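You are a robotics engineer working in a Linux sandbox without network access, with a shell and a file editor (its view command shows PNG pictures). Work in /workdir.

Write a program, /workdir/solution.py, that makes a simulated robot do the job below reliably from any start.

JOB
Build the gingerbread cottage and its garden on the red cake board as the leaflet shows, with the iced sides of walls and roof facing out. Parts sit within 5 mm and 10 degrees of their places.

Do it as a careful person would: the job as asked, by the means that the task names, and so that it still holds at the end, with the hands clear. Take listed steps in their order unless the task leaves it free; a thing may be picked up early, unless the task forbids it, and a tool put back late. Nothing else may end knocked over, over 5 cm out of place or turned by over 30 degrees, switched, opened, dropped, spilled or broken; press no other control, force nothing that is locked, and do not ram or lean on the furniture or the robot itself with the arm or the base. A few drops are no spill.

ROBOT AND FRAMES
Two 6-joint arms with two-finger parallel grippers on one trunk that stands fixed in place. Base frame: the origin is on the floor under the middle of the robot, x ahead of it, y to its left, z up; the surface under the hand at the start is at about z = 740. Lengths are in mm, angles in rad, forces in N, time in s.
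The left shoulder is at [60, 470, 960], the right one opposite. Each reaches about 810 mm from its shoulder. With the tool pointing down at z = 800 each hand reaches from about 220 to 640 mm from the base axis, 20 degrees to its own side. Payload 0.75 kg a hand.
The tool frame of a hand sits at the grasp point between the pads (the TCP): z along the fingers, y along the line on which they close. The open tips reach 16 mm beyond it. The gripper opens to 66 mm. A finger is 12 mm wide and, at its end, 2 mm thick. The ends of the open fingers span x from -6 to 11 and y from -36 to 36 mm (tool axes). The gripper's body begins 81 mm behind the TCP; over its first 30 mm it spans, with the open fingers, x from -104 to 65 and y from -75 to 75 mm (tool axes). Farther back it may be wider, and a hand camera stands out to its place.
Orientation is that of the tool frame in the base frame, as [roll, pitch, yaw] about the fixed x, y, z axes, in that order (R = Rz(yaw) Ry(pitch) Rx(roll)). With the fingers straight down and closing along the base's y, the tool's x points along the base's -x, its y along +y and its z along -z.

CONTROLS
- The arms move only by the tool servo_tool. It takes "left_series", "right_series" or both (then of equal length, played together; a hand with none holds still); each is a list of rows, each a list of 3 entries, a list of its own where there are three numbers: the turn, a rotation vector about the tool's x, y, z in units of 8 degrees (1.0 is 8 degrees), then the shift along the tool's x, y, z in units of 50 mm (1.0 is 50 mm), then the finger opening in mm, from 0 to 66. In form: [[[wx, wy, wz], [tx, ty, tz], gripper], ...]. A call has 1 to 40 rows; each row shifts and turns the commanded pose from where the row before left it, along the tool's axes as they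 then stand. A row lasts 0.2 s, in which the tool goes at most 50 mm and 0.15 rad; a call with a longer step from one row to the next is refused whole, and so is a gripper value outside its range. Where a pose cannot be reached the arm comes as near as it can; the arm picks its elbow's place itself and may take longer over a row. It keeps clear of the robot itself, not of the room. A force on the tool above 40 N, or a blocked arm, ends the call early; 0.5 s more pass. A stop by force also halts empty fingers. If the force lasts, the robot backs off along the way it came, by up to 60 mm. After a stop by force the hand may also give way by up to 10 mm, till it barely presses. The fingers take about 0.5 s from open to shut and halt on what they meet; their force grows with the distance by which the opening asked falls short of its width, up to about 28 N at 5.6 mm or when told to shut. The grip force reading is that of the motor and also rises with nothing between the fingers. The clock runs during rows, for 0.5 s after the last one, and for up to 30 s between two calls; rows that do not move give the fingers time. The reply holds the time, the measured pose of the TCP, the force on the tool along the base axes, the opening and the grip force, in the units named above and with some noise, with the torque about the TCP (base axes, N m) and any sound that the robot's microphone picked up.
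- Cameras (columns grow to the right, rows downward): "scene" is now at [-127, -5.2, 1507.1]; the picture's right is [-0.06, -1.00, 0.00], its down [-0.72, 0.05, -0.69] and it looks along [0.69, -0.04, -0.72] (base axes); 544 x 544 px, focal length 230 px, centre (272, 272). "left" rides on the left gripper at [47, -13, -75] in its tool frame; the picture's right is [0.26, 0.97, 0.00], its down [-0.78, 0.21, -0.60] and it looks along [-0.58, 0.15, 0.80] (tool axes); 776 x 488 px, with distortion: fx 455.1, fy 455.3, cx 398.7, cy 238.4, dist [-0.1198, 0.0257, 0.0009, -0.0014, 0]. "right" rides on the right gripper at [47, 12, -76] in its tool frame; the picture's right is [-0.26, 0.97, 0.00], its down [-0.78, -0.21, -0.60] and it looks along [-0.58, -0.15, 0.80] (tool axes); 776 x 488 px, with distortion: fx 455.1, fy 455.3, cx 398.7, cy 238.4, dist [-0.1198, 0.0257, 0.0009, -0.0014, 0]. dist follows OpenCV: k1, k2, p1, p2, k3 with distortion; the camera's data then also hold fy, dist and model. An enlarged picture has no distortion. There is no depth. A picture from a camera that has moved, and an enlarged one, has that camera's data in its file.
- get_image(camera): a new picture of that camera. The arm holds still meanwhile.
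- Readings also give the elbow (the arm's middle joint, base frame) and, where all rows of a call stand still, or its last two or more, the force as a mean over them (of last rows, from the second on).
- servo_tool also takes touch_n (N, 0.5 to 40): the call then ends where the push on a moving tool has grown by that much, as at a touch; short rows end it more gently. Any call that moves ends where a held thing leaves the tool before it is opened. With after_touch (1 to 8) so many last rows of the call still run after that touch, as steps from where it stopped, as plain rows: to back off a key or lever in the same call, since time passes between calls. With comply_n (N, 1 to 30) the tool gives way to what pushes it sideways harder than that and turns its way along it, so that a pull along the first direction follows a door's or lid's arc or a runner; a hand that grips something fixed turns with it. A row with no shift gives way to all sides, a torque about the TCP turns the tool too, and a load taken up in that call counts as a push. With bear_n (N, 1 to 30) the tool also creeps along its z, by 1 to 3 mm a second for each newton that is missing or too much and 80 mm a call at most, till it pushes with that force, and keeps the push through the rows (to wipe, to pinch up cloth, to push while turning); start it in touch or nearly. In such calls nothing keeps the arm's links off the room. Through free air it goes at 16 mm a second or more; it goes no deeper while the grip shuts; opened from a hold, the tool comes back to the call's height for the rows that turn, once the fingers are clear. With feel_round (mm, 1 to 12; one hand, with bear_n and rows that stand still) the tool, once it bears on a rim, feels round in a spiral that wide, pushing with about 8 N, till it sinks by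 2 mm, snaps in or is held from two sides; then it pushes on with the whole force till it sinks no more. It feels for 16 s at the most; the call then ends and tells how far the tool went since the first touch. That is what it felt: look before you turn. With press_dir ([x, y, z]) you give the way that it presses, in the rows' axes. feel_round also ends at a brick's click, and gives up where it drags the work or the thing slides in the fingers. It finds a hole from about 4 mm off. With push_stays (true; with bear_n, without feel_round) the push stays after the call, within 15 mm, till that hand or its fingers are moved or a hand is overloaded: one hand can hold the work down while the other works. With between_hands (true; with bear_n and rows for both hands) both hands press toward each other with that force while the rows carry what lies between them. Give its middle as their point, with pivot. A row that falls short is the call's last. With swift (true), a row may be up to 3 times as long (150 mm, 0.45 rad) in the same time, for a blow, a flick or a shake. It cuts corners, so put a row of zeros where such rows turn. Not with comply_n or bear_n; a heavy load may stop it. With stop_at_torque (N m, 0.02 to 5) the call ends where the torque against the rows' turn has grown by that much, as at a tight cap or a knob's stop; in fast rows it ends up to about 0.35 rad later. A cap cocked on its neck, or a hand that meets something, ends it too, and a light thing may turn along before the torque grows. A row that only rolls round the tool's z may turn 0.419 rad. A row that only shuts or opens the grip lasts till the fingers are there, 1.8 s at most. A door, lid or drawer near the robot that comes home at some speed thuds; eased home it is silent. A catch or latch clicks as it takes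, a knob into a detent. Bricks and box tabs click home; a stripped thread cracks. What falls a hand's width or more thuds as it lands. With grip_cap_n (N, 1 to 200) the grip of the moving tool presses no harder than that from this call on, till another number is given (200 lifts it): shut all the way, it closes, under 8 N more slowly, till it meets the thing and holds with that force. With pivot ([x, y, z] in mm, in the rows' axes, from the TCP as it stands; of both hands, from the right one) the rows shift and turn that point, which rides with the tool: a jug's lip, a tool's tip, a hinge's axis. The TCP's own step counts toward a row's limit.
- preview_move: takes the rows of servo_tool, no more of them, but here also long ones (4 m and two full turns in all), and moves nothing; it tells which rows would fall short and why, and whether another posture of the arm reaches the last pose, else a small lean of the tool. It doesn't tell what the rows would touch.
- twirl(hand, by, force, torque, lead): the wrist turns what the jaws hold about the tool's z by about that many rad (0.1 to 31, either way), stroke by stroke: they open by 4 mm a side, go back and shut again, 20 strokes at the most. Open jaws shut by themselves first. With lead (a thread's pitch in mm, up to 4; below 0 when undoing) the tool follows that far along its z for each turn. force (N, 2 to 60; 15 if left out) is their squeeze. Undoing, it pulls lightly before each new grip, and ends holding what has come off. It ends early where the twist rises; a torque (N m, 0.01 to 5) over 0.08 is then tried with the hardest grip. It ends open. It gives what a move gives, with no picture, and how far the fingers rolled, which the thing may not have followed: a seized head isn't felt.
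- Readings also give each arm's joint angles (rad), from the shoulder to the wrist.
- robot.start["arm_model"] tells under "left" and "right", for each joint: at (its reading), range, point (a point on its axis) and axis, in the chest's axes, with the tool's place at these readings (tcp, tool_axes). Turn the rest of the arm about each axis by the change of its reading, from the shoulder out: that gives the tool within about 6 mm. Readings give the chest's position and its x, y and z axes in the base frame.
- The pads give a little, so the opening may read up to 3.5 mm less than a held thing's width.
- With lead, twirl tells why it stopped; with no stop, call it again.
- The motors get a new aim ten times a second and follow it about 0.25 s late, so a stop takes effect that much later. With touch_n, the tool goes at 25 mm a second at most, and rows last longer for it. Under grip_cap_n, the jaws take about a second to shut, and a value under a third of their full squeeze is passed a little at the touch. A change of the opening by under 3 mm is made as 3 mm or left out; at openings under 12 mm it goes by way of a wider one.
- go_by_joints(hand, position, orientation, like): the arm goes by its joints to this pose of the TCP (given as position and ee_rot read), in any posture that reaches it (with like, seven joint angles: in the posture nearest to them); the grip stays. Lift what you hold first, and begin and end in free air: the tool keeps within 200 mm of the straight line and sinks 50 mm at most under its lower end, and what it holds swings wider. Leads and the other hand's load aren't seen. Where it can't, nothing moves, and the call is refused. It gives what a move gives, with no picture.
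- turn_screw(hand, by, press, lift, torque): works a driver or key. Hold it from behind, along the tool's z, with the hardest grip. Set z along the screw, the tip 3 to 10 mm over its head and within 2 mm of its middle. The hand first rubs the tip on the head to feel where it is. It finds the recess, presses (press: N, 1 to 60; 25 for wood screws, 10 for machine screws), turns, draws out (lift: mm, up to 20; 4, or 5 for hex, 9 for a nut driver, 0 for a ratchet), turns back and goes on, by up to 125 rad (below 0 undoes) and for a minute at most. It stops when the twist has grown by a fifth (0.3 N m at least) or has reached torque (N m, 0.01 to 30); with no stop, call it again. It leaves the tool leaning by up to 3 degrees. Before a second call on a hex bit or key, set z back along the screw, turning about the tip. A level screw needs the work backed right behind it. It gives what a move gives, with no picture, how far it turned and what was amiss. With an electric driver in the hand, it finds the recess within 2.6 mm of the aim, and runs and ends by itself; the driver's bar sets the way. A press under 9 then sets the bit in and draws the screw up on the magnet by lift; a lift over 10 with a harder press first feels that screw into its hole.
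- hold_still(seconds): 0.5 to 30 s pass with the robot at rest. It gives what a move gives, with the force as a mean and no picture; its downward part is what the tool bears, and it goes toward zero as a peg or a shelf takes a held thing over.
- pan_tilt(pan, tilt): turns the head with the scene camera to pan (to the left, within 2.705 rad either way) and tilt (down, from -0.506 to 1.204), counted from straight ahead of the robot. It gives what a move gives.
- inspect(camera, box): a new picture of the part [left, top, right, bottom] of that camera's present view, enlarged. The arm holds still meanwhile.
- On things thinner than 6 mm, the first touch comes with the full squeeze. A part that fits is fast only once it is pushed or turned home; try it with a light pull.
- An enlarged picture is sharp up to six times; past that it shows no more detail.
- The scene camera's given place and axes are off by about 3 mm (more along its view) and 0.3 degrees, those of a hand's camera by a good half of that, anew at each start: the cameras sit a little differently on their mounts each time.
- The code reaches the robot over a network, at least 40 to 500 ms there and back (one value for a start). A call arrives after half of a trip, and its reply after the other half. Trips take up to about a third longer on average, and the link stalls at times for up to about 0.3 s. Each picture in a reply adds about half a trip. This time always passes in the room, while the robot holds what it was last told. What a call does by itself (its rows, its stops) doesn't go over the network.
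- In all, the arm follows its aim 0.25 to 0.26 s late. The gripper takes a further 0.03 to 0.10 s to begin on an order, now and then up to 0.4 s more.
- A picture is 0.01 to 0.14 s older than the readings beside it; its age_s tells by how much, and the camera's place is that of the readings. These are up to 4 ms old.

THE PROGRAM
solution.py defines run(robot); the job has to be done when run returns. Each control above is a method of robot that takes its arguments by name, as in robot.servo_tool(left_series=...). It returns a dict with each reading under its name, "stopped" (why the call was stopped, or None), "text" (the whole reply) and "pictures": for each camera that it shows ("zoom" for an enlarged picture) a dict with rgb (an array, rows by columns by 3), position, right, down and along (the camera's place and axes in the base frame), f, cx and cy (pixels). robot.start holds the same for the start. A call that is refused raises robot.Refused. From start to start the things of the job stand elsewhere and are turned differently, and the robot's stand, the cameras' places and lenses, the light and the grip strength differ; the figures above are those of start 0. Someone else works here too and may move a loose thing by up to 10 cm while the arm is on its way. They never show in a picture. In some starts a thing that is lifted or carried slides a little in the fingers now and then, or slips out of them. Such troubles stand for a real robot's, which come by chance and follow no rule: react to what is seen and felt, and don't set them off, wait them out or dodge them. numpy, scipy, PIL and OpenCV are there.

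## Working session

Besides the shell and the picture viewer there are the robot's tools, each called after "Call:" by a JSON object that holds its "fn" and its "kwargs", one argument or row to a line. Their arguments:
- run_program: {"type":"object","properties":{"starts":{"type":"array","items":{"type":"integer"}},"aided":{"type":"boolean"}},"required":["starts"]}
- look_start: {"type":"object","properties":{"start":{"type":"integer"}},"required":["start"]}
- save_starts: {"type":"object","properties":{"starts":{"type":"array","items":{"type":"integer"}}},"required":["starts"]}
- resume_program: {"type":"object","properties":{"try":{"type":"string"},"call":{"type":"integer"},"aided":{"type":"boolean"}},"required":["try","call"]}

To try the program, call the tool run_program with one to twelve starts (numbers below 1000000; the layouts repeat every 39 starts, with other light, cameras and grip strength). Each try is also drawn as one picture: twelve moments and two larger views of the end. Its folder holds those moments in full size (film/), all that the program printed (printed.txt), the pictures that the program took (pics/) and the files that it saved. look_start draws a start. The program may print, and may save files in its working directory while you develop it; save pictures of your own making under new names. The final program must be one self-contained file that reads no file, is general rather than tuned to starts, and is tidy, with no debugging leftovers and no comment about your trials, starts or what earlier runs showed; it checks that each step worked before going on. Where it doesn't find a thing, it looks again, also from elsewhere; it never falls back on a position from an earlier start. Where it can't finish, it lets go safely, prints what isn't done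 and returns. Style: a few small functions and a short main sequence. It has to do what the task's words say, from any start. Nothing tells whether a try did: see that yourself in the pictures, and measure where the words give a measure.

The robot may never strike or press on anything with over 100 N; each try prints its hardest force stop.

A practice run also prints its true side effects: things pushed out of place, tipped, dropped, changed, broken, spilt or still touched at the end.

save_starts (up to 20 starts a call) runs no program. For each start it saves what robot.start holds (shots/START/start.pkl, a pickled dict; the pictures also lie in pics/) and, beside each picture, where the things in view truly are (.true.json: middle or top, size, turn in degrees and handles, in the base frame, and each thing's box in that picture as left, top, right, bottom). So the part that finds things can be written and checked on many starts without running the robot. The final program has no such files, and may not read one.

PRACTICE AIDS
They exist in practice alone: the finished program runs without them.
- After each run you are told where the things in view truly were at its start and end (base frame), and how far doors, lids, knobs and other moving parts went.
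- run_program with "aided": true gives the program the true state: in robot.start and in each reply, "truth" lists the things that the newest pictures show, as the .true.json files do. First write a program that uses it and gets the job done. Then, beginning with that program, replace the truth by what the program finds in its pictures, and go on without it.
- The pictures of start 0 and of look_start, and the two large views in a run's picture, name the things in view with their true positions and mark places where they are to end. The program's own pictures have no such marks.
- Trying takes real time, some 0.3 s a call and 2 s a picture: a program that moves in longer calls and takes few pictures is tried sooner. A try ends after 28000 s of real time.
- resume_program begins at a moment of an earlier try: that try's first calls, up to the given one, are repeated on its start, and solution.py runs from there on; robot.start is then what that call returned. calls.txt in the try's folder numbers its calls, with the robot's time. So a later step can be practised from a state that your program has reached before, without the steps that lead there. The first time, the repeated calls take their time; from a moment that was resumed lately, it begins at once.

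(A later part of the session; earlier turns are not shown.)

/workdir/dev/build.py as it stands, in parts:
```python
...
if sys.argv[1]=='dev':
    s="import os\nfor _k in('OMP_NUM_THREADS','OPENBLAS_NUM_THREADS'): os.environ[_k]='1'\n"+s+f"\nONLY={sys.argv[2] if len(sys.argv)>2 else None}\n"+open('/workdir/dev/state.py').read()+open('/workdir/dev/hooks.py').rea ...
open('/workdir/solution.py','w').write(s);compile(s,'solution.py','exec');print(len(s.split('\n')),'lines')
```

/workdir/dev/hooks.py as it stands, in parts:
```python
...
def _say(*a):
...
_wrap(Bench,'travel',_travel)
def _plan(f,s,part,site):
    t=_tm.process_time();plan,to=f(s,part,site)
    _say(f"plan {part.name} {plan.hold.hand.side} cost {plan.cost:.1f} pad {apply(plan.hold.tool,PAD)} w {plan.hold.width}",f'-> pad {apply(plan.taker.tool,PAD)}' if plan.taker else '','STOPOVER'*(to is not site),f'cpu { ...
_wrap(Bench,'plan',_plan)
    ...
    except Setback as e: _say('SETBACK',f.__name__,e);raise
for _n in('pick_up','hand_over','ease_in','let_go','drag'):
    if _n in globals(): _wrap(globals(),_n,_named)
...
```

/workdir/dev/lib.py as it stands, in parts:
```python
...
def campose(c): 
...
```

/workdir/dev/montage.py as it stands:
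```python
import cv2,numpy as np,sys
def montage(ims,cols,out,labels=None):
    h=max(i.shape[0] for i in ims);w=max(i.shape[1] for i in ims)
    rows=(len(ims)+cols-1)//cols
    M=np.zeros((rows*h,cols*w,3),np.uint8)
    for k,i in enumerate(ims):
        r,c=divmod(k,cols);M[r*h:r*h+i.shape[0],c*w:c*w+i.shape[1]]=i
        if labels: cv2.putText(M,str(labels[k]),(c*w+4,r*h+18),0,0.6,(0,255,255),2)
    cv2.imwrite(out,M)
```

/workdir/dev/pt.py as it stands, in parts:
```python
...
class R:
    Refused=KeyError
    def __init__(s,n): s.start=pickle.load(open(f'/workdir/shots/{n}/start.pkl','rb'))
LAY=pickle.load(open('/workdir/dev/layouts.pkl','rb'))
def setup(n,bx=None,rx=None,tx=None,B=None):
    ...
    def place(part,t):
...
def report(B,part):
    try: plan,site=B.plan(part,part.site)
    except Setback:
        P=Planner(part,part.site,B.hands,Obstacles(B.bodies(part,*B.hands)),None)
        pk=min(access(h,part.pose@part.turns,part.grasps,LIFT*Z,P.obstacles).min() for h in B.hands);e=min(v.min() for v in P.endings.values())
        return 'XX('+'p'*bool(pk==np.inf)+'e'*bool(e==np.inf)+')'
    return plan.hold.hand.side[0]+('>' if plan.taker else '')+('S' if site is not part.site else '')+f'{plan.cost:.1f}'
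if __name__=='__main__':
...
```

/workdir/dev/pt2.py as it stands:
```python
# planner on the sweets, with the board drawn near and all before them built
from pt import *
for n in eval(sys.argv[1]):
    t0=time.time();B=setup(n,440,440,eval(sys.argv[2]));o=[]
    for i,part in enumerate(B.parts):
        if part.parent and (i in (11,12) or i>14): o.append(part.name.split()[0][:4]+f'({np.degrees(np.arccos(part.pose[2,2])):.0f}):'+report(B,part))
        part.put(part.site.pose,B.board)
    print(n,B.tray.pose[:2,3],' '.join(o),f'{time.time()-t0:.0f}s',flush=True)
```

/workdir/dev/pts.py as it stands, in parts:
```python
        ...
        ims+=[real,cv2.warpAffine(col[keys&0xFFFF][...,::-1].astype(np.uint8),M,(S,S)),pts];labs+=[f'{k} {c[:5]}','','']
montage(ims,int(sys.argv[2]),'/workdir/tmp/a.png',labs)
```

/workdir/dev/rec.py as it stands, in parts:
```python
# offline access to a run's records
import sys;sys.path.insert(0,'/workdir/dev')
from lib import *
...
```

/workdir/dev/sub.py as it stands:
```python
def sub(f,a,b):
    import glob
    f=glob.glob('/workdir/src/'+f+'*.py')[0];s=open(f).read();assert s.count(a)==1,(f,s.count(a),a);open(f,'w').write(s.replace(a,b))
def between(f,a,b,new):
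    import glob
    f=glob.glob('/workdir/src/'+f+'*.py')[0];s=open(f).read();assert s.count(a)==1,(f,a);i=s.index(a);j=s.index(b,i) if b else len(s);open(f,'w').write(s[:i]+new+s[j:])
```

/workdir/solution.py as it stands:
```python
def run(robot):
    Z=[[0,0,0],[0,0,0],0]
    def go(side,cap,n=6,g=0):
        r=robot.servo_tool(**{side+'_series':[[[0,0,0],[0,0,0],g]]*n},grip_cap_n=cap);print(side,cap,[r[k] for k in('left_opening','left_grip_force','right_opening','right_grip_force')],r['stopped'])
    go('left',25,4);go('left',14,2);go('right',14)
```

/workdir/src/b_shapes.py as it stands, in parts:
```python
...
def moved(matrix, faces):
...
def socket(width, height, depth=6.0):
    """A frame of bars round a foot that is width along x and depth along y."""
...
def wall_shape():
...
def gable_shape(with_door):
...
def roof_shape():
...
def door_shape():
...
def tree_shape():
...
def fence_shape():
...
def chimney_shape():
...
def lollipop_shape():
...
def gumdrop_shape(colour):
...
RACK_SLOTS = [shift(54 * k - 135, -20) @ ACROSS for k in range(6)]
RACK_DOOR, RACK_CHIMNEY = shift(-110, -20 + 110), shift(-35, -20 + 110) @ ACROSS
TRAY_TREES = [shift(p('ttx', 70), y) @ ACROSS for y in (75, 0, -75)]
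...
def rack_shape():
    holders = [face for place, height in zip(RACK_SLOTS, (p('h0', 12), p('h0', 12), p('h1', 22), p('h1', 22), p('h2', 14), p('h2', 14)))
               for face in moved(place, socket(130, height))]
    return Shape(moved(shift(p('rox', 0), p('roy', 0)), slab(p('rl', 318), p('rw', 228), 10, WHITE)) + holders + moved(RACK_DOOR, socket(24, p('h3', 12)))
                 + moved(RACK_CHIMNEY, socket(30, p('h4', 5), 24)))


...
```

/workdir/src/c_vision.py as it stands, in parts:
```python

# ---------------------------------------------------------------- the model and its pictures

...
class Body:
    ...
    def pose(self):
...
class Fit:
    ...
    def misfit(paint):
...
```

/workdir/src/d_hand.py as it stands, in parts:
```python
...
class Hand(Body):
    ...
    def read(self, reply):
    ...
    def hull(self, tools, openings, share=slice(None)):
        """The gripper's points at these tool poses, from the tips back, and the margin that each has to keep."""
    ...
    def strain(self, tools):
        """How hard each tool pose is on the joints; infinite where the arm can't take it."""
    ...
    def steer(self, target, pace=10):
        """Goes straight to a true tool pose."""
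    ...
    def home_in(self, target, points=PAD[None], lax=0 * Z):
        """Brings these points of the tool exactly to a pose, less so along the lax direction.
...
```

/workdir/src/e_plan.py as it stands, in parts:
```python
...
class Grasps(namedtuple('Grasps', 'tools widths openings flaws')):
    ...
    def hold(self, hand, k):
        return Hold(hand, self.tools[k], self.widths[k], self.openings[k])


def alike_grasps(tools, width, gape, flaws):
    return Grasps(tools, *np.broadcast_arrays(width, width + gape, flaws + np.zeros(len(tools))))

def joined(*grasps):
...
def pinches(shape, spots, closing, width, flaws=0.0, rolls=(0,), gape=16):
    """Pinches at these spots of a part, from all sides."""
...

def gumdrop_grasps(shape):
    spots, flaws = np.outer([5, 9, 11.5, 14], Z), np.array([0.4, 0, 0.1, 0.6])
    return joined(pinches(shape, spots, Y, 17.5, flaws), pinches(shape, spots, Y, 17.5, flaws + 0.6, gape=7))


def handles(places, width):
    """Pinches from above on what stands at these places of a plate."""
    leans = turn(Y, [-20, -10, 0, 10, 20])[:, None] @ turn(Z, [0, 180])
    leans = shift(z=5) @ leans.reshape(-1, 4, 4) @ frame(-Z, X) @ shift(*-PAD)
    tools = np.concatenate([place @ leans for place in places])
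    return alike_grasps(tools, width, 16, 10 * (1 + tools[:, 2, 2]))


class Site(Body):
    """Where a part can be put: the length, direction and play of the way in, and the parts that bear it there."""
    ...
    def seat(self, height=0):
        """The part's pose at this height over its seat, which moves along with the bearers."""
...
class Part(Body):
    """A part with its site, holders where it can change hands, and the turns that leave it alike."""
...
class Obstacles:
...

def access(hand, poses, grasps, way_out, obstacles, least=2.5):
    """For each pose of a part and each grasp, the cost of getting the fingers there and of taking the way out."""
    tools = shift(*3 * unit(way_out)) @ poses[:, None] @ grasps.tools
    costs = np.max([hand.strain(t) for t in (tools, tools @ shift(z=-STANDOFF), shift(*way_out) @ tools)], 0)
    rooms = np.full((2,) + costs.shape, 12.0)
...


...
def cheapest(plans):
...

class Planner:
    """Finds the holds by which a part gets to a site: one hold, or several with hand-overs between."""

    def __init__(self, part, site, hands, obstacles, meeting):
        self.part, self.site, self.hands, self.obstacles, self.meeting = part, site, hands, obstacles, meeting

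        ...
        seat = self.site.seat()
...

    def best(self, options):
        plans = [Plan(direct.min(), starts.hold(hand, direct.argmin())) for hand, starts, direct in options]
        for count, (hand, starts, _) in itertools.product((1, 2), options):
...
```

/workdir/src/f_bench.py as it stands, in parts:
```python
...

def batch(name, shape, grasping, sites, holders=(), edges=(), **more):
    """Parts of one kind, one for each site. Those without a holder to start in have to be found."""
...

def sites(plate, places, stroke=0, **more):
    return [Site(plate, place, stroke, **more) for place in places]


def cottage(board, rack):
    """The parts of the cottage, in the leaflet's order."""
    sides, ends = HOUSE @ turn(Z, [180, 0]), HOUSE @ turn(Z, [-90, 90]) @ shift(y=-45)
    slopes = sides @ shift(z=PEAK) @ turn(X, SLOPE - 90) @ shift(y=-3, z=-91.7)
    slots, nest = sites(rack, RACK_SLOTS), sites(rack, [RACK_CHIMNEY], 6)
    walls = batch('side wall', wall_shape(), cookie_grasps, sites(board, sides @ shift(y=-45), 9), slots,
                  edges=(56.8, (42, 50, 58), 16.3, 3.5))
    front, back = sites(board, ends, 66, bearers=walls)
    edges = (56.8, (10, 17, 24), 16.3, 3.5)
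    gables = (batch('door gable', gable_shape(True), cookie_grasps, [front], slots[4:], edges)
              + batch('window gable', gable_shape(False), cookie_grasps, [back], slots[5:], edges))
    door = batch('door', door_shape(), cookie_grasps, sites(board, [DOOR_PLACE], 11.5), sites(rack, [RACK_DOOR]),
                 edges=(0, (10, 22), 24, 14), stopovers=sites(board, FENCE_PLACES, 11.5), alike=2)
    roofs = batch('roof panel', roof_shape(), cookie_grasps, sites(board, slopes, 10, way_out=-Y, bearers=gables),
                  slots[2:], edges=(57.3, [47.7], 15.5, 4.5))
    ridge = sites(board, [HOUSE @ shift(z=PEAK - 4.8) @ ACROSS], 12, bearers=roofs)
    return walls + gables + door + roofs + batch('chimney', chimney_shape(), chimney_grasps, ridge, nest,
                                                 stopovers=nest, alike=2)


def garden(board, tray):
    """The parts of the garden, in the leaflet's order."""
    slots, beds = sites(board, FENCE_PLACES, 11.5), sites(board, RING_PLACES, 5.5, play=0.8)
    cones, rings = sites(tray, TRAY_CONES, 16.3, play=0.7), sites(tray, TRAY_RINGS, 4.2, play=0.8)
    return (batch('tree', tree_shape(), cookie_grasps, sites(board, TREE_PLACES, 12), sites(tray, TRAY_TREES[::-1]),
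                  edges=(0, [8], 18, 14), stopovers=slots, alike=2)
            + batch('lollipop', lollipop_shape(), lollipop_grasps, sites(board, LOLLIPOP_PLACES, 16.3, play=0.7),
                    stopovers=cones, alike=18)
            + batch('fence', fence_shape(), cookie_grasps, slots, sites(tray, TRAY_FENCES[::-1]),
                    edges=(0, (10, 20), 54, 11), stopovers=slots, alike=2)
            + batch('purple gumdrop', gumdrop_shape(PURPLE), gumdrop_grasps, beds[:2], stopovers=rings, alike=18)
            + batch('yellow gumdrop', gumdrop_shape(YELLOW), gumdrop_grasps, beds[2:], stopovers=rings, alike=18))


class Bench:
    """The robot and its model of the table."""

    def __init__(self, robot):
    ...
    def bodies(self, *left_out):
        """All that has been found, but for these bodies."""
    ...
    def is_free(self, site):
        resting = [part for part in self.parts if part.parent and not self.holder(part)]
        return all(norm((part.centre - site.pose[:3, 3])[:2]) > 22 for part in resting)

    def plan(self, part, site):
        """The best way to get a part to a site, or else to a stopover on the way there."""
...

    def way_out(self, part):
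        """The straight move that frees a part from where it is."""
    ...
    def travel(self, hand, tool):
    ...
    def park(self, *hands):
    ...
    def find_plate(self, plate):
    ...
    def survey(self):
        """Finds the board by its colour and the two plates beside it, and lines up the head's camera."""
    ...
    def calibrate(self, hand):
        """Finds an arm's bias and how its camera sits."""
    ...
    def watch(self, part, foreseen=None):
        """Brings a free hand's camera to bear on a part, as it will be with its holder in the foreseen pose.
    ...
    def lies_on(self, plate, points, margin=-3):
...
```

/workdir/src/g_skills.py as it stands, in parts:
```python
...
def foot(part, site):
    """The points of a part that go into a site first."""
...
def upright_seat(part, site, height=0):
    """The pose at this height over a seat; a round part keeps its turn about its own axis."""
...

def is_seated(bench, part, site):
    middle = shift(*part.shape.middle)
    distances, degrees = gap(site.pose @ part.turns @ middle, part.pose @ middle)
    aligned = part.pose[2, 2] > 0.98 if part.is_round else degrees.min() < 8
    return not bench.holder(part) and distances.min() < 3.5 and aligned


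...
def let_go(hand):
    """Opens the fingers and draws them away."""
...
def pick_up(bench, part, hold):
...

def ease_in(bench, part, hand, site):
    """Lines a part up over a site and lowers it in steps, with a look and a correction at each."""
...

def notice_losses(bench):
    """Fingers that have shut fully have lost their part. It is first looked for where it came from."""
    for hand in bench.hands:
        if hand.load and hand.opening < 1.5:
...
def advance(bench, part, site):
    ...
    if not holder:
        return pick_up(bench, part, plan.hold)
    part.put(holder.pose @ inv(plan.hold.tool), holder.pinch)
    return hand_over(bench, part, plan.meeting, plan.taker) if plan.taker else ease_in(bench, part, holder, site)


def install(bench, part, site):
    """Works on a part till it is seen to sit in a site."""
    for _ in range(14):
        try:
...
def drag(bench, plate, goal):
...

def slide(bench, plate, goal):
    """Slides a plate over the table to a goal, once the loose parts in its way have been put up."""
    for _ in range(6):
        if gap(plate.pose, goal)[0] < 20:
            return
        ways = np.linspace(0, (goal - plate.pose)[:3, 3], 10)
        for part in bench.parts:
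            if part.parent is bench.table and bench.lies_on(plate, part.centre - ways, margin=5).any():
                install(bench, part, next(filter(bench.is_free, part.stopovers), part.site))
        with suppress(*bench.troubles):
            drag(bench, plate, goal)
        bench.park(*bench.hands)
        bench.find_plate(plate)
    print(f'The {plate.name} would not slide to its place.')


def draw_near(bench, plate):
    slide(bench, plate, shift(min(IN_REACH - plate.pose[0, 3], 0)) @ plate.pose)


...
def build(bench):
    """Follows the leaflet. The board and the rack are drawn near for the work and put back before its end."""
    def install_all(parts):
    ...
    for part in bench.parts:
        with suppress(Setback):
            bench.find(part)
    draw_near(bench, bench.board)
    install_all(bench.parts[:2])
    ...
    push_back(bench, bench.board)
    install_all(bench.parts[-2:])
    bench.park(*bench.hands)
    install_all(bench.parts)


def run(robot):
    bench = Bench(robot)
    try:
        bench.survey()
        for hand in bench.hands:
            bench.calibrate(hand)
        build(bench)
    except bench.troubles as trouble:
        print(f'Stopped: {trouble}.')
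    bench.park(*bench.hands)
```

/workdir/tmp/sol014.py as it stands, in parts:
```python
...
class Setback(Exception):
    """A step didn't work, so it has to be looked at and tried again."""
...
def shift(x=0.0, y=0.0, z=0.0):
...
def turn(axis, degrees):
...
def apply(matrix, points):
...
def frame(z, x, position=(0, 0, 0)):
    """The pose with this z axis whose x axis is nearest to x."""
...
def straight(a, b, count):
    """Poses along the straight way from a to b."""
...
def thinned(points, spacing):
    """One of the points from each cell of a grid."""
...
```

```bash
cd /workdir && cat > tmp/ed.py <<'EOF'
import sys;sys.path.insert(0,'/workdir/dev')
from sub import *
sub('f',"[:2]) > 22 for part in resting)","[:2]) > 25 for part in resting)")
sub('b',"""RACK_DOOR, RACK_CHIMNEY = shift(-110, -20 + 110), shift(-35, -20 + 110) @ ACROSS""",
"""RACK_DEPTHS = np.repeat([p('h0', 12), p('h1', 22), p('h2', 14)], 2)
RACK_DOOR, RACK_CHIMNEY = shift(-110, 90), shift(-35, 90) @ ACROSS""")
sub('b',"""    holders = [face for place, height in zip(RACK_SLOTS, (p('h0', 12), p('h0', 12), p('h1', 22), p('h1', 22), p('h2', 14), p('h2', 14)))
               for face in moved(place, socket(130, height))]
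""","""    holders = [face for place, depth in zip(RACK_SLOTS, RACK_DEPTHS) for face in moved(place, socket(130, depth))]
""")
between('f',"def batch(","\n\ndef sites(",'''def batch(name, shape, grasping, sites, holders=(), edges=(), spares=(), **more):
    """Parts of one kind, one for each site. Those without a holder to start in have to be found."""
    grasps = grasping(shape, *edges)
    parts = [Part(name, shape, grasps, site, [*spares, *holders], **more) for site in sites]
    for part, holder in zip(parts, holders):
        part.parent, part.local = holder.parent, holder.local
    return parts
''')
between('f',"def cottage(","\n\nclass Bench",'''def cottage(board, rack):
    """The parts of the cottage, in the leaflet's order."""
    sides, ends = HOUSE @ turn(Z, [180, 0]), HOUSE @ turn(Z, [-90, 90]) @ shift(y=-45)
    slopes = sides @ shift(z=PEAK) @ turn(X, SLOPE - 90) @ shift(y=-3, z=-91.7)
    slots = [Site(rack, place, depth) for place, depth in zip(RACK_SLOTS, RACK_DEPTHS)]
    walls = batch('side wall', wall_shape(), cookie_grasps, sites(board, sides @ shift(y=-45), 9), slots[:2],
                  edges=(56.8, (42, 50, 58), 16.3, 3.5))
    front, back = sites(board, ends, 66, bearers=walls)
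    edges = (56.8, (10, 17, 24), 16.3, 3.5)
    gables = (batch('door gable', gable_shape(True), cookie_grasps, [front], slots[4:5], edges)
              + batch('window gable', gable_shape(False), cookie_grasps, [back], slots[5:], edges))
    door = batch('door', door_shape(), cookie_grasps, sites(board, [DOOR_PLACE], 11.5), sites(rack, [RACK_DOOR], 12.8),
                 edges=(0, (10, 22), 24, 14), spares=sites(board, FENCE_PLACES, 11.5), alike=2)
    roofs = batch('roof panel', roof_shape(), cookie_grasps, sites(board, slopes, 10, way_out=-Y, bearers=gables),
                  slots[2:4], edges=(57.3, [47.7], 15.5, 4.5))
    ridge = sites(board, [HOUSE @ shift(z=PEAK - 4.8) @ ACROSS], 12, bearers=roofs)
    chimney = batch('chimney', chimney_shape(), chimney_grasps, ridge, sites(rack, [RACK_CHIMNEY], 6), alike=2)
    return walls + gables + door + roofs + chimney


def garden(board, tray):
    """The parts of the garden, in the leaflet's order."""
    slots, beds = sites(board, FENCE_PLACES, 11.5), sites(board, RING_PLACES, 5.5, play=0.8)
    cones, rings = sites(tray, TRAY_CONES, 16.3, play=0.7), sites(tray, TRAY_RINGS, 4.2, play=0.8)
    return (batch('tree', tree_shape(), cookie_grasps, sites(board, TREE_PLACES, 12), sites(tray, TRAY_TREES[::-1], 12.5),
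                  edges=(0, [8], 18, 14), spares=slots, alike=2)
            + batch('lollipop', lollipop_shape(), lollipop_grasps, sites(board, LOLLIPOP_PLACES, 16.3, play=0.7),
                    spares=cones, alike=18)
            + batch('fence', fence_shape(), cookie_grasps, slots, sites(tray, TRAY_FENCES[::-1], 12.5),
                    edges=(0, (10, 20), 54, 11), spares=slots, alike=2)
            + batch('purple gumdrop', gumdrop_shape(PURPLE), gumdrop_grasps, beds[:2], spares=rings, alike=18)
            + batch('yellow gumdrop', gumdrop_shape(YELLOW), gumdrop_grasps, beds[2:], spares=rings, alike=18))
''')
between('g',"def ease_in(","\n\ndef notice_losses",'''def line_up(bench, part, hand, site, hands):
    """Brings a part's foot just over the mouth of a site."""
    for above in (12, 6, 4, 4, 4, 4, 4):
        points = apply(inv(hand.pose) @ part.pose, foot(part, site))
        hand.home_in(tool_over(site, part, hand, site.stroke + above), points, site.pose[:3, :3] @ site.way_out)
        see(bench, part, hands)
        heights, aside = misfit(part, site)
        if aside < site.play and heights.mean() < site.stroke + 8:
            return


def lower(bench, part, hand, site, hands):
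    """Lowers a part in steps, with a look and a correction at each, till it is down or deep enough to settle."""
    (heights, aside), stalls = misfit(part, site), 0
    while (heights.mean() > 2 or heights.max() > 4.5) and stalls < 3 and aside < 4:
        before = heights.mean()
        height = max(before - (6 if stalls else 22), -1)
        hand.steer(tool_over(site, part, hand, height), pace=5)
        see(bench, part, hands)
        heights, aside = misfit(part, site)
        if heights.mean() > min(height + 4, before - 2):
            stalls += 3 if heights.mean() > site.stroke - 1.5 else 1
    if aside > 4 or heights.max() > np.clip(0.55 * site.stroke, 4.5, 7):
        raise Setback(f'the {part.name} has caught on its way in')


def ease_in(bench, part, hand, site):
    """Sets a held part into a site by sight and lets go."""
    bench.travel(hand, site.seat(site.stroke + HOVER) @ inv(part.pose) @ hand.pose)
    hands = bench.watch(part, tool_over(site, part, hand, site.stroke / 2))
    try:
        see(bench, part, hands)
        line_up(bench, part, hand, site, hands)
        lower(bench, part, hand, site, hands)
    except Setback:
        hand.steer(tool_over(site, part, hand, site.stroke + HOVER))
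        raise
    part.put(part.pose, site.parent)
    let_go(hand)
    see(bench, part, hands)


def set_down(bench, hand):
    """Lays a held part as low as it will lie on a free spot of the table."""
    part, obstacles = hand.load, Obstacles(bench.bodies(hand))
    held, spots = inv(hand.pose) @ part.pose, RANDOM.uniform((240, -500, 0), (620, 500, 0), (8000, 3))
    tools, load = pose(Rotation.random(len(spots), RANDOM).as_matrix(), spots), apply(held, thinned(part.shape.cloud, 9))
    tools[:, 2, 3] = TABLE + 2 - apply(tools, load)[..., 2].min(1)
    costs = hand.strain(tools) + hand.strain(shift(z=LIFT) @ tools) + apply(tools @ held, [part.shape.middle])[:, 0, 2] / 8
    for tool in tools[np.argsort(costs)[:np.isfinite(costs).sum()]]:
        room = obstacles.room(apply(shift(z=12) @ tool, load), 0)
        if room > 11 and obstacles.room(*hand.hull(tool, hand.hold.opening)) > 1:
            bench.travel(hand, shift(z=LIFT) @ tool)
            see(bench, part, [hand])
            hand.steer(tool, pace=5)
            part.put(part.pose, bench.table)
            return let_go(hand)
''')
sub('g',"""def is_seated(bench, part, site):
    middle = shift(*part.shape.middle)
    distances, degrees = gap(site.pose @ part.turns @ middle, part.pose @ middle)
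    aligned = part.pose[2, 2] > 0.98 if part.is_round else degrees.min() < 8
    return not bench.holder(part) and distances.min() < 3.5 and aligned
""",'''def tool_over(site, part, hand, height):
    return upright_seat(part, site, height) @ inv(part.pose) @ hand.pose


def is_seated(bench, part, site):
    middle = shift(*part.shape.middle)
    distances, degrees = gap(site.pose @ part.turns @ middle, part.pose @ middle)
    aligned = part.pose[2, 2] > 0.98 if part.is_round else degrees.min() < 8.5
    return part.parent is not None and not bench.holder(part) and distances.min() < 4 and aligned
''')
sub('g',"for _ in range(14):","for _ in range(25):")
between('g',"def slide(","\n\ndef draw_near",'''def slide(bench, plate, goal):
    """Slides a plate over the table to a goal in short pulls, once the loose parts in its way have been put up."""
    for _ in range(8):
        distance, _ = gap(plate.pose, goal)
        if distance < 20:
            return
        ways = np.linspace(0, (goal - plate.pose)[:3, 3], 10)
        for part in bench.parts:
            if part.parent is bench.table and bench.lies_on(plate, part.centre - ways, part.shape.radius + 10).any():
                install(bench, part, next(filter(bench.is_free, part.stopovers), part.site))
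        with suppress(*bench.troubles):
            drag(bench, plate, straight(plate.pose, goal, int(distance / 85) + 2)[1])
        bench.park(*bench.hands)
        bench.find_plate(plate)
    print(f'The {plate.name} would not slide to its place.')
''')
between('g',"    install_all(bench.parts[-2:])",None,'''    install_all(bench.parts[-2:])
    bench.park(*bench.hands)
    install_all(part for part in bench.parts if not any(part in other.site.bearers for other in bench.parts))


def finish(bench):
    """Empties and parks the hands, and tells what isn't done."""
    for hand in bench.hands:
        with suppress(*bench.troubles):
            if hand.load:
                set_down(bench, hand)
        with suppress(*bench.troubles):
            bench.park(hand)
    missing = [part.name for part in bench.parts if not is_seated(bench, part, part.site)]
    print('Not in place: ' + ', '.join(missing) + '.' if missing else 'All parts are in their places.')


def run(robot):
    bench = Bench(robot)
    try:
        bench.survey()
        for hand in bench.hands:
            bench.calibrate(hand)
        build(bench)
    except bench.troubles as trouble:
        print(f'Stopped: {trouble}.')
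    finish(bench)
''')
EOF
python tmp/ed.py; cd dev; (python pt2.py "[11,25,26,21,29,34]" None & python pt2.py "[0,7,16,18,36,13]" None; wait)
```

```text
0 [ 575.38 -375.  ] loll(104):r0.8 loll(81):r>5.2 purp(nan):r0.7 purp(0):r0.7 20s
11 [ 425.38 -425.  ] loll(101):XX(p) loll(81):r0.6 purp(0):r0.7 41s
7 [ 525.38 -325.  ] loll(0):r0.5 loll(81):r0.9 purp(0):r0.7 22s
16 [ 425.38 -425.  ] loll(81):r>4.3 loll(81):r0.9 purp(0):r0.7 14s
18 [ 406.68 -416.09] loll(81):r0.9 loll(81):r0.7 purp(nan):r0.7 11s
25 [ 525.38 -425.  ] loll(85):r1.0 loll(81):r1.8 purp(92):XX(p) 30s
36 [ 425.38 -425.  ] loll(74):r0.6 loll(81):r0.6 purp(0):r0.7 11s
13 [ 425.38 -375.  ] loll(81):r0.7 loll(81):r1.0 purp(0):r0.6 12s
26 [ 525.75 -280.11] loll(81):r0.6 loll(78):r0.6 purp(92):XX() 42s
21 [ 425.38 -225.  ] loll(81):r1.1 loll(81):r1.9 purp(92):r>4.3 10s
29 [ 525.38 -325.  ] loll(81):r>4.2 loll(81):r0.7 purp(153):r>5.3 10s
34 [ 575.38 -375.  ] loll(98):r>4.2 loll(100):r0.7 purp(92):XX(p) purp(0):r0.7 29s/workdir/dev/pt2.py:6: RuntimeWarning: invalid value encountered in arccos
  if part.parent and (i in (11,12) or i>14): o.append(part.name.split()[0][:4]+f'({np.degrees(np.arccos(part.pose[2,2])):.0f}):'+report(B,part))
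```

```bash
cd /workdir && cat > tmp/v.py <<'EOF'
import sys;sys.path.insert(0,'/workdir/dev')
from lib import *
LAY=pickle.load(open('/workdir/dev/layouts.pkl','rb'))
ims=[]
for n in (11,25,26,34,21,29):
    st=pickle.load(open(f'/workdir/shots/{n}/start.pkl','rb'));c=st['pictures']['scene']
    M=np.linalg.inv(campose(c));t=LAY[n]['tray'][:3,3]+[-90,0,0];q=M[:3,:3]@t+M[:3,3];u,v=q[:2]/q[2]*c['f']+[c['cx'],c['cy']]
    im=c['rgb'][int(v)-45:int(v)+45,int(u)-55:int(u)+55,::-1];im=cv2.resize(im,None,fx=4,fy=4,interpolation=cv2.INTER_CUBIC);cv2.putText(im,str(n),(5,25),0,1,(0,0,0),2);ims.append(im)
    print(n,LAY[n]['tray'][:2,3].round(),[(t['name'][:6],np.round(t['centre']).tolist(),t['tilt'],t['yaw']) for t in LAY[n]['truth'] if 'loll' in t['name'] or 'gum' in t['name']])
cv2.imwrite('/workdir/tmp/a.png',np.vstack([np.hstack(ims[:3]),np.hstack(ims[3:])]))
EOF
python tmp/v.py
```

```text
11 [ 425. -425.] [('lollip', [272.0, -409.0, 754.0], 101, -109.0), ('lollip', [555.0, -497.0, 759.0], 81, -126.0), ('gumdro', [463.0, -362.0, 762.0], 0, 37.0)]
25 [ 525. -425.] [('lollip', [393.0, -335.0, 761.0], 85, -149.0), ('lollip', [495.0, -476.0, 759.0], 81, -1.0), ('gumdro', [499.0, -299.0, 749.0], 92, 0.0)]
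26 [ 526. -280.] [('lollip', [527.0, -189.0, 759.0], 81, 154.0), ('lollip', [659.0, -361.0, 758.0], 78, 169.0), ('gumdro', [405.0, -163.0, 749.0], 92, 4.0)]
34 [ 575. -375.] [('lollip', [595.0, -254.0, 753.0], 98, -123.0), ('lollip', [494.0, -494.0, 754.0], 100, -131.0), ('gumdro', [431.0, -209.0, 749.0], 92, -64.0), ('gumdro', [696.0, -375.0, 762.0], 0, 18.0)]
21 [ 425. -225.] [('lollip', [452.0, -164.0, 759.0], 81, 31.0), ('lollip', [528.0, -215.0, 759.0], 81, 155.0), ('gumdro', [260.0, -88.0, 749.0], 92, -131.0)]
29 [ 525. -325.] [('lollip', [437.0, -284.0, 760.0], 81, -27.0), ('lollip', [549.0, -397.0, 759.0], 81, 3.0), ('gumdro', [506.0, -193.0, 750.0], 153, -25.0)]
```

View /workdir/tmp/a.png

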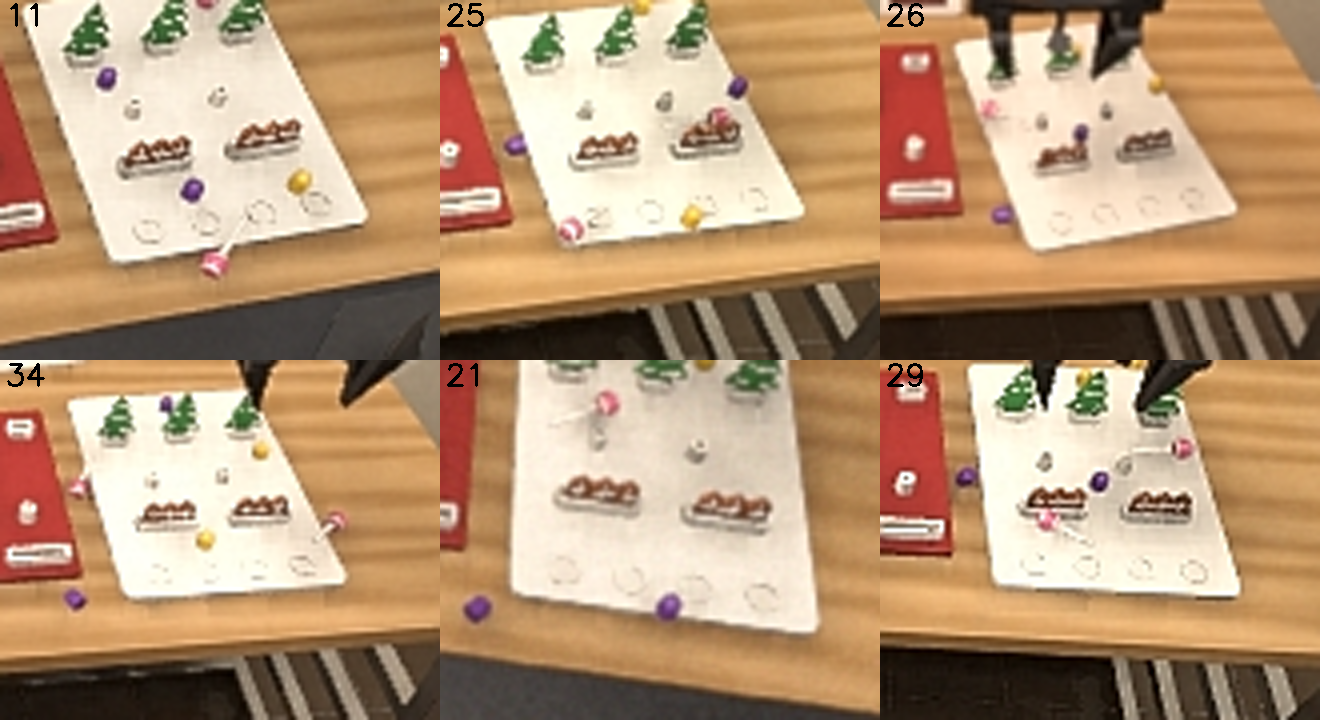

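```bash
cd /workdir && cat > tmp/ed.py <<'EOF'
import sys;sys.path.insert(0,'/workdir/dev')
from sub import *
between('e',"def gumdrop_grasps(","\n\ndef handles",'''def gumdrop_grasps(shape):
    spots, flaws = np.outer([5, 9, 11.5, 14], Z), np.array([0.4, 0, 0.1, 0.6])
    end_on = shift(z=10) @ frame(X, Y) @ turn(Z, [0, 180]) @ shift(*-PAD)
    return joined(pinches(shape, spots, Y, 17.5, flaws), pinches(shape, spots, Y, 17.5, flaws + 0.6, gape=7),
                  alike_grasps(end_on, 20, 14, 1.5))
''')
sub('e',"def access(hand, poses, grasps, way_out, obstacles, least=2.5):","def access(hand, poses, grasps, way_out, obstacles, least):")
between('e',"    def __init__(self, part, site, hands, obstacles, meeting):","    def best(self",'''    def __init__(self, part, site, hands, obstacles, meeting, least):
        self.part, self.site, self.hands = part, site, hands
        self.obstacles, self.meeting, self.least = obstacles, meeting, least

    def seating(self, hand, grasps, least):
        seat = self.site.seat()
        way_out = (self.site.seat(self.site.stroke + HOVER) - seat)[:3, 3]
        return access(hand, seat @ self.part.turns, grasps, way_out, self.obstacles, least)

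    @cached_property
    def endings(self):
        return {hand: self.seating(hand, self.part.grasps, self.least).min(0) for hand in self.hands}

    def starts(self, hand, where, way_out):
        """The grasps of a resting part, each from its best side and with the cost of picking it up so."""
        grasps, turns = self.part.grasps, self.part.turns
        costs = access(hand, where @ turns, grasps, way_out, self.obstacles, self.least)
        return grasps._replace(tools=turns[costs.argmin(0)] @ grasps.tools, flaws=costs.min(0))

    def from_rest(self, where, way_out):
        starts = {hand: self.starts(hand, where, way_out) for hand in self.hands}
        return self.best([(hand, grasps, grasps.flaws + self.endings[hand]) for hand, grasps in starts.items()])

    def from_hold(self, hand):
        """A plan from a hand's present hold. Where it has no hand-over, its tool is turned to suit the seat."""
        tool, width = inv(self.part.pose) @ hand.pose, hand.hold.width
        start = alike_grasps(tool[None], width, hand.hold.opening - width, 0)
        costs = self.seating(hand, start, self.least - 1.3)
        return self.best([(hand, start._replace(tools=self.part.turns[costs.argmin()] @ start.tools), costs.min(0))])

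''')
sub('e',"""        plans = [Plan(direct.min(), starts.hold(hand, direct.argmin())) for hand, starts, direct in options]""",
"""        plans = [starts.plan(hand, direct) for hand, starts, direct in options]""")
sub('e',"""        return Hold(hand, self.tools[k], self.widths[k], self.openings[k])
""","""        return Hold(hand, self.tools[k], self.widths[k], self.openings[k])

    def plan(self, hand, costs):
        return Plan(costs.min(), self.hold(hand, costs.argmin()))
""")
between('f',"    def plan(self, part, site):","    def way_out(self",'''    def plan(self, part, site, least=2.5):
        """The best way to get a part to a site or to a stopover, or else just to a free spot, which has no site."""
        hand, obstacles = self.holder(part), Obstacles(self.bodies(part, *self.hands))

        def planner(site):
            return Planner(part, site, self.hands, obstacles, self.board.centre * (1, 0.5, 1) + (-65, 0, 50), least)

        def leg(planner):
            return planner.from_hold(hand) if hand else planner.from_rest(part.pose, self.way_out(part))

        last = planner(site)
        plan = leg(last)
        options = [(plan.cost, plan, site)]
        for stop in filter(self.is_free, part.stopovers):
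            if min(cost for cost, *_ in options) > 2 * DETOUR + 1:
                plan = leg(planner(stop))
                options.append((plan.cost + DETOUR + last.from_rest(stop.pose, LIFT * Z).cost, plan, stop))
        cost, plan, stop = min(options, key=lambda option: option[0])
        if np.isfinite(cost):
            return plan, stop
        if least > 1:
            return self.plan(part, site, least - 1)
        if hand:
            return Plan(0, hand.hold), None
        starts = {hand: last.starts(hand, part.pose, self.way_out(part)) for hand in self.hands}
        return feasible([grasps.plan(hand, grasps.flaws) for hand, grasps in starts.items()], part), None

    def handle(self, plate, goal):
        """The best hold by which to slide a plate to a goal."""
        obstacles, grasps = Obstacles(self.bodies(plate, *self.hands)), plate.grasps
        costs = [access(hand, plate.pose[None], grasps, LIFT * Z, obstacles, 2.5)[0] + hand.strain(goal @ grasps.tools)
                 for hand in self.hands]
        return feasible(map(grasps.plan, self.hands, costs), plate).hold

''')
sub('e',"""class Planner:""",'''def feasible(plans, thing):
    plan = cheapest(plans)
    if not np.isfinite(plan.cost):
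        raise Setback(f'the fingers can get no hold of the {thing.name}')
    return plan


class Planner:''')
sub('g',"""        return pick_up(bench, part, plan.hold)
""","""        return pick_up(bench, part, plan.hold)
    if not site:
        return set_down(bench, holder)
""")
sub('g',"""                install(bench, part, next(filter(bench.is_free, part.stopovers), part.site))
""","""                with suppress(Setback):
                    install(bench, part, next(filter(bench.is_free, part.stopovers), part.site), 8)
""")
sub('g',"def install(bench, part, site):","def install(bench, part, site, attempts=25):")
sub('g',"for _ in range(25):","for _ in range(attempts):")
EOF
python tmp/ed.py; python - <<'EOF'
s=open('/workdir/dev/hooks.py').read()
s=s.replace("def _plan(f,s,part,site):\n    t=_tm.process_time();plan,to=f(s,part,site)\n","def _plan(f,s,part,site,*a):\n    t=_tm.process_time();plan,to=f(s,part,site,*a)\n    if a: _say('relaxed',a);return plan,to\n")
s=s.replace("'STOPOVER'*(to is not site)","('STOPOVER' if to else 'FREESPOT')*(to is not site)")
s=s.replace("'let_go','drag'):","'let_go','drag','set_down'):")
open('/workdir/dev/hooks.py','w').write(s)
s=open('/workdir/dev/pt.py').read()
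s=s.replace("P=Planner(part,part.site,B.hands,Obstacles(B.bodies(part,*B.hands)),None)","return 'XX'").replace("('S' if site is not part.site else '')","('F' if site is None else 'S' if site is not part.site else '')")
open('/workdir/dev/pt.py','w').write(s)
EOF
cd dev; cat > pt3.py <<'EOF'
from pt import *
for n in range(39):
    B=setup(n,B=globals().get('B'));o=[]
    for pl in (B.board,B.rack):
        home=pl.pose.copy()
        if home[0,3]<460: continue
        near=shift(440-home[0,3])@home
        for a,b in((home,near),(near,home)):
            way=straight(a,b,int(gap(a,b)[0]/85)+2)
            for u,v in zip(way,way[1:]):
                pl.local=u
                try: h=B.handle(pl,v);o.append(h.hand.side[0]+f'{max(h.hand.strain(u@h.tool),h.hand.strain(v@h.tool)):.1f}')
                except Setback: o.append('XX')
            o.append('|')
        pl.local=near
    if o: print(n,*o)
EOF
(python pt2.py "[11,25,26,34]" None 2>/dev/null & python pt3.py; wait)
```

```text
0 r0.0 r0.0 | r0.0 r0.0 | l0.0 l0.0 | l0.0 l0.0 |
1 r0.0 r0.0 | r0.0 r0.0 | l0.0 l0.0 | l0.0 l0.0 |
2 r0.0 | r0.0 | l0.0 | l0.0 |
3 r0.0 | r0.0 | l0.0 | l0.0 |
4 r0.0 | r0.0 | l0.0 | l0.0 |
5 r0.2 r0.0 | r0.0 r0.2 | l0.0 l0.0 | l0.0 l0.0 |
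6 r0.0 | r0.0 | l0.0 | l0.0 |
7 r0.0 r0.0 | r0.0 r0.0 | l0.0 l0.0 | l0.0 l0.0 |
8 l0.0 l0.0 | l0.0 l0.0 | l0.0 l0.1 | l0.1 l0.0 |
10 l0.0 l0.0 | l0.0 l0.0 | l0.0 l0.0 | l0.0 l0.0 |
14 r0.2 r0.0 | r0.0 r0.2 | l0.0 l0.0 | l0.0 l0.0 |
15 r0.0 | r0.0 | l0.0 | l0.0 |
19 r0.0 | r0.0 | l0.0 | l0.0 |
20 l0.0 | l0.0 | l0.0 | l0.0 |
22 r0.0 | r0.0 | l0.0 | l0.0 |
23 r0.0 r0.0 | r0.0 r0.0 | l0.0 l0.0 | l0.0 l0.0 |
24 r0.0 | r0.0 | l0.0 | l0.0 |
25 r0.0 r0.0 | r0.0 r0.0 | l0.0 l0.0 | l0.0 l0.0 |
26 l0.0 l0.0 | l0.0 l0.0 | l0.0 l0.1 | l0.1 l0.0 |
27 l0.0 | l0.0 | l0.0 | l0.0 |
29 r0.0 r0.0 | r0.0 r0.0 | l0.0 | l0.0 |
30 r0.0 r0.0 | r0.0 r0.0 | l0.0 l0.0 | l0.0 l0.0 |
31 r0.0 | r0.0 | l0.0 | l0.0 |
32 l0.0 l0.0 | l0.0 l0.0 | l0.0 l0.1 | l0.1 l0.0 |
33 r0.0 | r0.0 | l0.0 | l0.0 |
34 r0.0 r0.0 | r0.0 r0.0 | l0.0 l0.0 | l0.0 l0.0 |
11 [ 425.38 -425.  ] loll(101):r>4.7 loll(81):r0.6 purp(0):r0.7 28s
25 [ 525.38 -425.  ] loll(85):r1.0 loll(81):r1.8 purp(92):r>6.1 7s
26 [ 525.75 -280.11] loll(81):r0.6 loll(78):r0.6 purp(92):r3.0 42s
34 [ 575.38 -375.  ] loll(98):r>4.2 loll(100):r0.7 purp(92):rF0.7 purp(0):r0.7 93s
```

```bash
cd /workdir && cat dev/fake.py; python dev/build.py dev "[8,9,10,11,12,13,14,15,16,17,18]"
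```

```text
# a kinematic stand-in for the robot, to catch plain bugs: fake.py START
import sys;sys.path.insert(0,'/workdir/dev')
from lib import *
import pt
n=int(sys.argv[1]);os.makedirs('/workdir/tmp/fake',exist_ok=True);os.chdir('/workdir/tmp/fake')
from pt import *
class Fake:
    Refused=ZeroDivisionError
    def __init__(s,n):
        s.start=R(n).start;s.W=setup(n);s.t=0;rng=np.random.default_rng(n)
        s.cmd={h.side:tool_pose(h.side,h.joints) for h in s.W.hands}
        for h in s.W.hands: h.nudge(rng.normal(size=6)*[.7,.7,.7,2,2,2])
        for part in s.W.parts:
            if not part.parent: part.put(s.W.tray.pose@shift(rng.uniform(-130,-90),rng.uniform(-100,100)),s.W.tray)
    def reply(s):
        r=dict(stopped=None,text='',t=s.t,pictures={})
        for h in s.W.hands: r[h.side+'_joint angles']=np.insert(h.joints.round(3),2,0);r[h.side+'_opening']=h.opening;r[h.side+'_position']=tool_pose(h.side,h.joints)[:3,3]
        return r
    def servo_tool(s,**k):
        for h in s.W.hands:
            for w,t,g in k.get(h.side+'_series',[]):
                assert norm(w)*8<=8.59 and norm(t)<=1,(w,t)
                s.cmd[h.side]=s.cmd[h.side]@pose(Rotation.from_rotvec(np.radians(8)*np.array(w)).as_matrix(),np.array(t)*50);s.t+=.2
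                q=joints_for(h.side,s.cmd[h.side]);rr=norm((apply(s.cmd[h.side],-HAND*Z)-SHOULDER[h.side])[:2]);b=np.array([4.2,max(0.026*rr,8),5.8,2,1,5])/1000;h.joints=h.joints.clip(q-b,q+b)
                if g==0 and not h.load:
                    for part in s.W.parts+s.W.plates:
                        if part.shape.radius>150 and h.opening<30: continue
                        c=apply(inv(h.pose)@part.pose,part.shape.cloud)-PAD;c=c[(abs(c[:,0])<5)&(abs(c[:,2])<5)&(abs(c[:,1])<h.opening/2-5*(part in s.W.plates))]
                        if len(c): h.load=part;h.opening=part.grasps.widths[0] if part in s.W.plates else np.ptp(c[:,1]);part.put(part.pose,h);break
                    else: h.opening=0
                elif g:
                    if h.load and h.load.parent is h: h.load.put(h.load.pose,s.W.table if h.load in s.W.plates else s.W.board)
                    h.load=None;h.opening=g
                h.show(h.angles,h.opening)
        s.t+=.7;return s.reply()
    def inspect(s,camera,box):
        cam={'scene':s.W.eye,'left':s.W.hands[0].camera,'right':s.W.hands[1].camera}[camera];z=cam.whole.size[0]/(box[2]-box[0]);cx,cy=(cam.whole.centre-box[:2])*z
        pic=dict(rgb=cam.whole.rgb,f=cam.whole.focal*z,cx=cx,cy=cy);keys,col,_=View(cam,pic).render(s.W.bodies(),1);pic['rgb']=cv2.GaussianBlur(col[keys&0xFFFF],(0,0),.8).astype(np.uint8)
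        return dict(stopped=None,text='',pictures={'zoom':pic})
ns={};exec(compile(open('/workdir/solution.py').read(),'solution.py','exec'),ns);ns['run'](Fake(n))
1949 lines
```

```bash
cd /workdir && (timeout 420 python dev/fake.py 17 | tail -5); grep -v "   steer\|   home\|   fit\|travel\|misfit\|shut" tmp/fake/dev.log | cut -c1-130 | tail -70
```

```text
Not in place: side wall, side wall, door gable, window gable, door, roof panel, roof panel, chimney.
[113 162s] plan tree right cost 0.0 pad [-3.5 -0.  41.4] w 6   cpu 0.0
[113 162s] ease_in tree right site
[131 179s] let_go right
[137 183s] ===== 9 tree 47s [-0.   0.  -1.   0.   0.1 -0. ]
[138 183s] plan tree right cost 1.2 pad [-3.4  0.  41.4] w 6   cpu 2.0
[139 190s] pick_up tree
[153 204s] plan tree right cost 0.0 pad [-3.5 -0.  41.4] w 6   cpu 0.0
[153 204s] ease_in tree right site
[171 220s] let_go right
[177 224s] ===== 10 tree 41s [-0.   0.  -1.  -0.   0.   0.1]
[178 224s] plan lollipop right cost 0.5 pad [ 0.   0.  52.5] w 21   cpu 4.5
[179 231s] pick_up lollipop
[200 252s] plan lollipop right cost 0.0 pad [ 0.1  0.  52.4] w 21   cpu 0.1
[200 252s] ease_in lollipop right site
[218 270s] let_go right
[224 274s] ===== 11 lollipop 49s [ 0.   0.   1.2  0.1 -0.   1.5]
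[225 274s] plan lollipop right cost 0.8 pad [ 0.   0.  52.5] w 21   cpu 4.0
[226 279s] pick_up lollipop
[246 298s] plan lollipop right cost 0.0 pad [ 0.   0.1 52.5] w 21   cpu 0.0
[246 298s] ease_in lollipop right site
[264 318s] let_go right
[270 322s] ===== 12 lollipop 48s [-0.4 -0.2  0.5 -0.1 -0.1  2.6]
[271 322s] plan fence right cost 1.2 pad [ 0.5 -0.  24.3] w 6   cpu 4.2
[272 328s] pick_up fence
[287 344s] plan fence right cost 0.0 pad [ 0.5  0.  24.3] w 6   cpu 0.0
[287 344s] ease_in fence right site
[305 360s] let_go right
[311 364s] ===== 13 fence 43s [ 0.1 -0.  -1.1 -0.   0.   0. ]
[312 364s] plan fence right cost 1.2 pad [ 0.5 -0.  24.3] w 6   cpu 3.7
[313 369s] pick_up fence
[327 387s] plan fence right cost 0.0 pad [-0.5  0.  24.3] w 6   cpu 0.0
[327 387s] ease_in fence right site
[345 407s] let_go right
[351 411s] ===== 14 fence 47s [-0.  -0.  -1.   0.2  0.3 -0. ]
[352 411s] plan purple gumdrop right cost 0.5 pad [ 0.   0.  11.5] w 17.5   cpu 5.7
[353 417s] pick_up purple gumdrop
[368 432s] plan purple gumdrop right cost 0.3 pad [ 0.   0.  11.5] w 17.5   cpu 0.1
[368 432s] ease_in purple gumdrop right site
[386 447s] let_go right
[392 452s] ===== 15 purple gumdrop 41s [ 0.3 -0.2 -1.  -0.2  0.  -0.3]
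[393 452s] plan purple gumdrop right cost 0.5 pad [ 0.   0.  11.5] w 17.5   cpu 5.3
[394 456s] pick_up purple gumdrop
[408 470s] plan purple gumdrop right cost 0.3 pad [-0.1  0.  11.3] w 17.5   cpu 0.1
[408 470s] ease_in purple gumdrop right site
[426 490s] let_go right
[432 494s] ===== 16 purple gumdrop 42s [ 0.3  0.1 -1.  -0.1 -0.1  0.4]
[433 494s] plan yellow gumdrop right cost 0.6 pad [ 0.   0.  11.5] w 17.5   cpu 4.4
[434 500s] pick_up yellow gumdrop
[447 517s] plan yellow gumdrop right cost 0.3 pad [-0.   0.  11.3] w 17.5   cpu 0.1
[447 517s] ease_in yellow gumdrop right site
[465 533s] let_go right
[471 538s] ===== 17 yellow gumdrop 43s [ 0.1 -0.1 -1.1 -0.2  0.2  0.3]
[472 538s] plan yellow gumdrop right cost 0.8 pad [ 0.   0.  11.5] w 17.5   cpu 4.1
[473 541s] pick_up yellow gumdrop
[486 555s] plan yellow gumdrop right cost 0.3 pad [ 0.1 -0.2 11.5] w 17.5   cpu 0.1
[486 555s] ease_in yellow gumdrop right site
[504 570s] let_go right
[510 574s] ===== 18 yellow gumdrop 36s [ 0.7  1.  -0.3  0.3 -0.2 -1.5]
[513 581s] ----- 8 tree 0s [ 0.1 -0.  -1.   0.   0.   0. ]
[514 581s] ----- 9 tree 0s [-0.   0.  -1.   0.   0.1  0. ]
[515 581s] ----- 10 tree 0s [-0.   0.  -1.   0.   0.   0.1]
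[516 581s] ----- 11 lollipop 0s [-0.   0.   1.3  0.1 -0.   1.6]
[517 581s] ----- 12 lollipop 0s [-0.4 -0.1  0.5 -0.1 -0.1  2.7]
[518 581s] ----- 13 fence 0s [ 0.  -0.  -1.2 -0.1  0.4  0. ]
[519 581s] ----- 14 fence 0s [-0.1  0.  -1.   0.2  0.4 -0. ]
[520 581s] ----- 15 purple gumdrop 0s [ 0.2 -0.2 -1.  -0.2 -0.  -0.2]
[521 581s] ----- 16 purple gumdrop 0s [ 0.1  0.  -1.1 -0.  -0.2  0.4]
[522 581s] ----- 17 yellow gumdrop 0s [ 0.1 -0.1 -1.1 -0.2  0.3  0.3]
[523 581s] ----- 18 yellow gumdrop 0s [ 0.7  1.  -0.3  0.2 -0.2 -1.6]
[523 581s] END cpu 138.391932491
```

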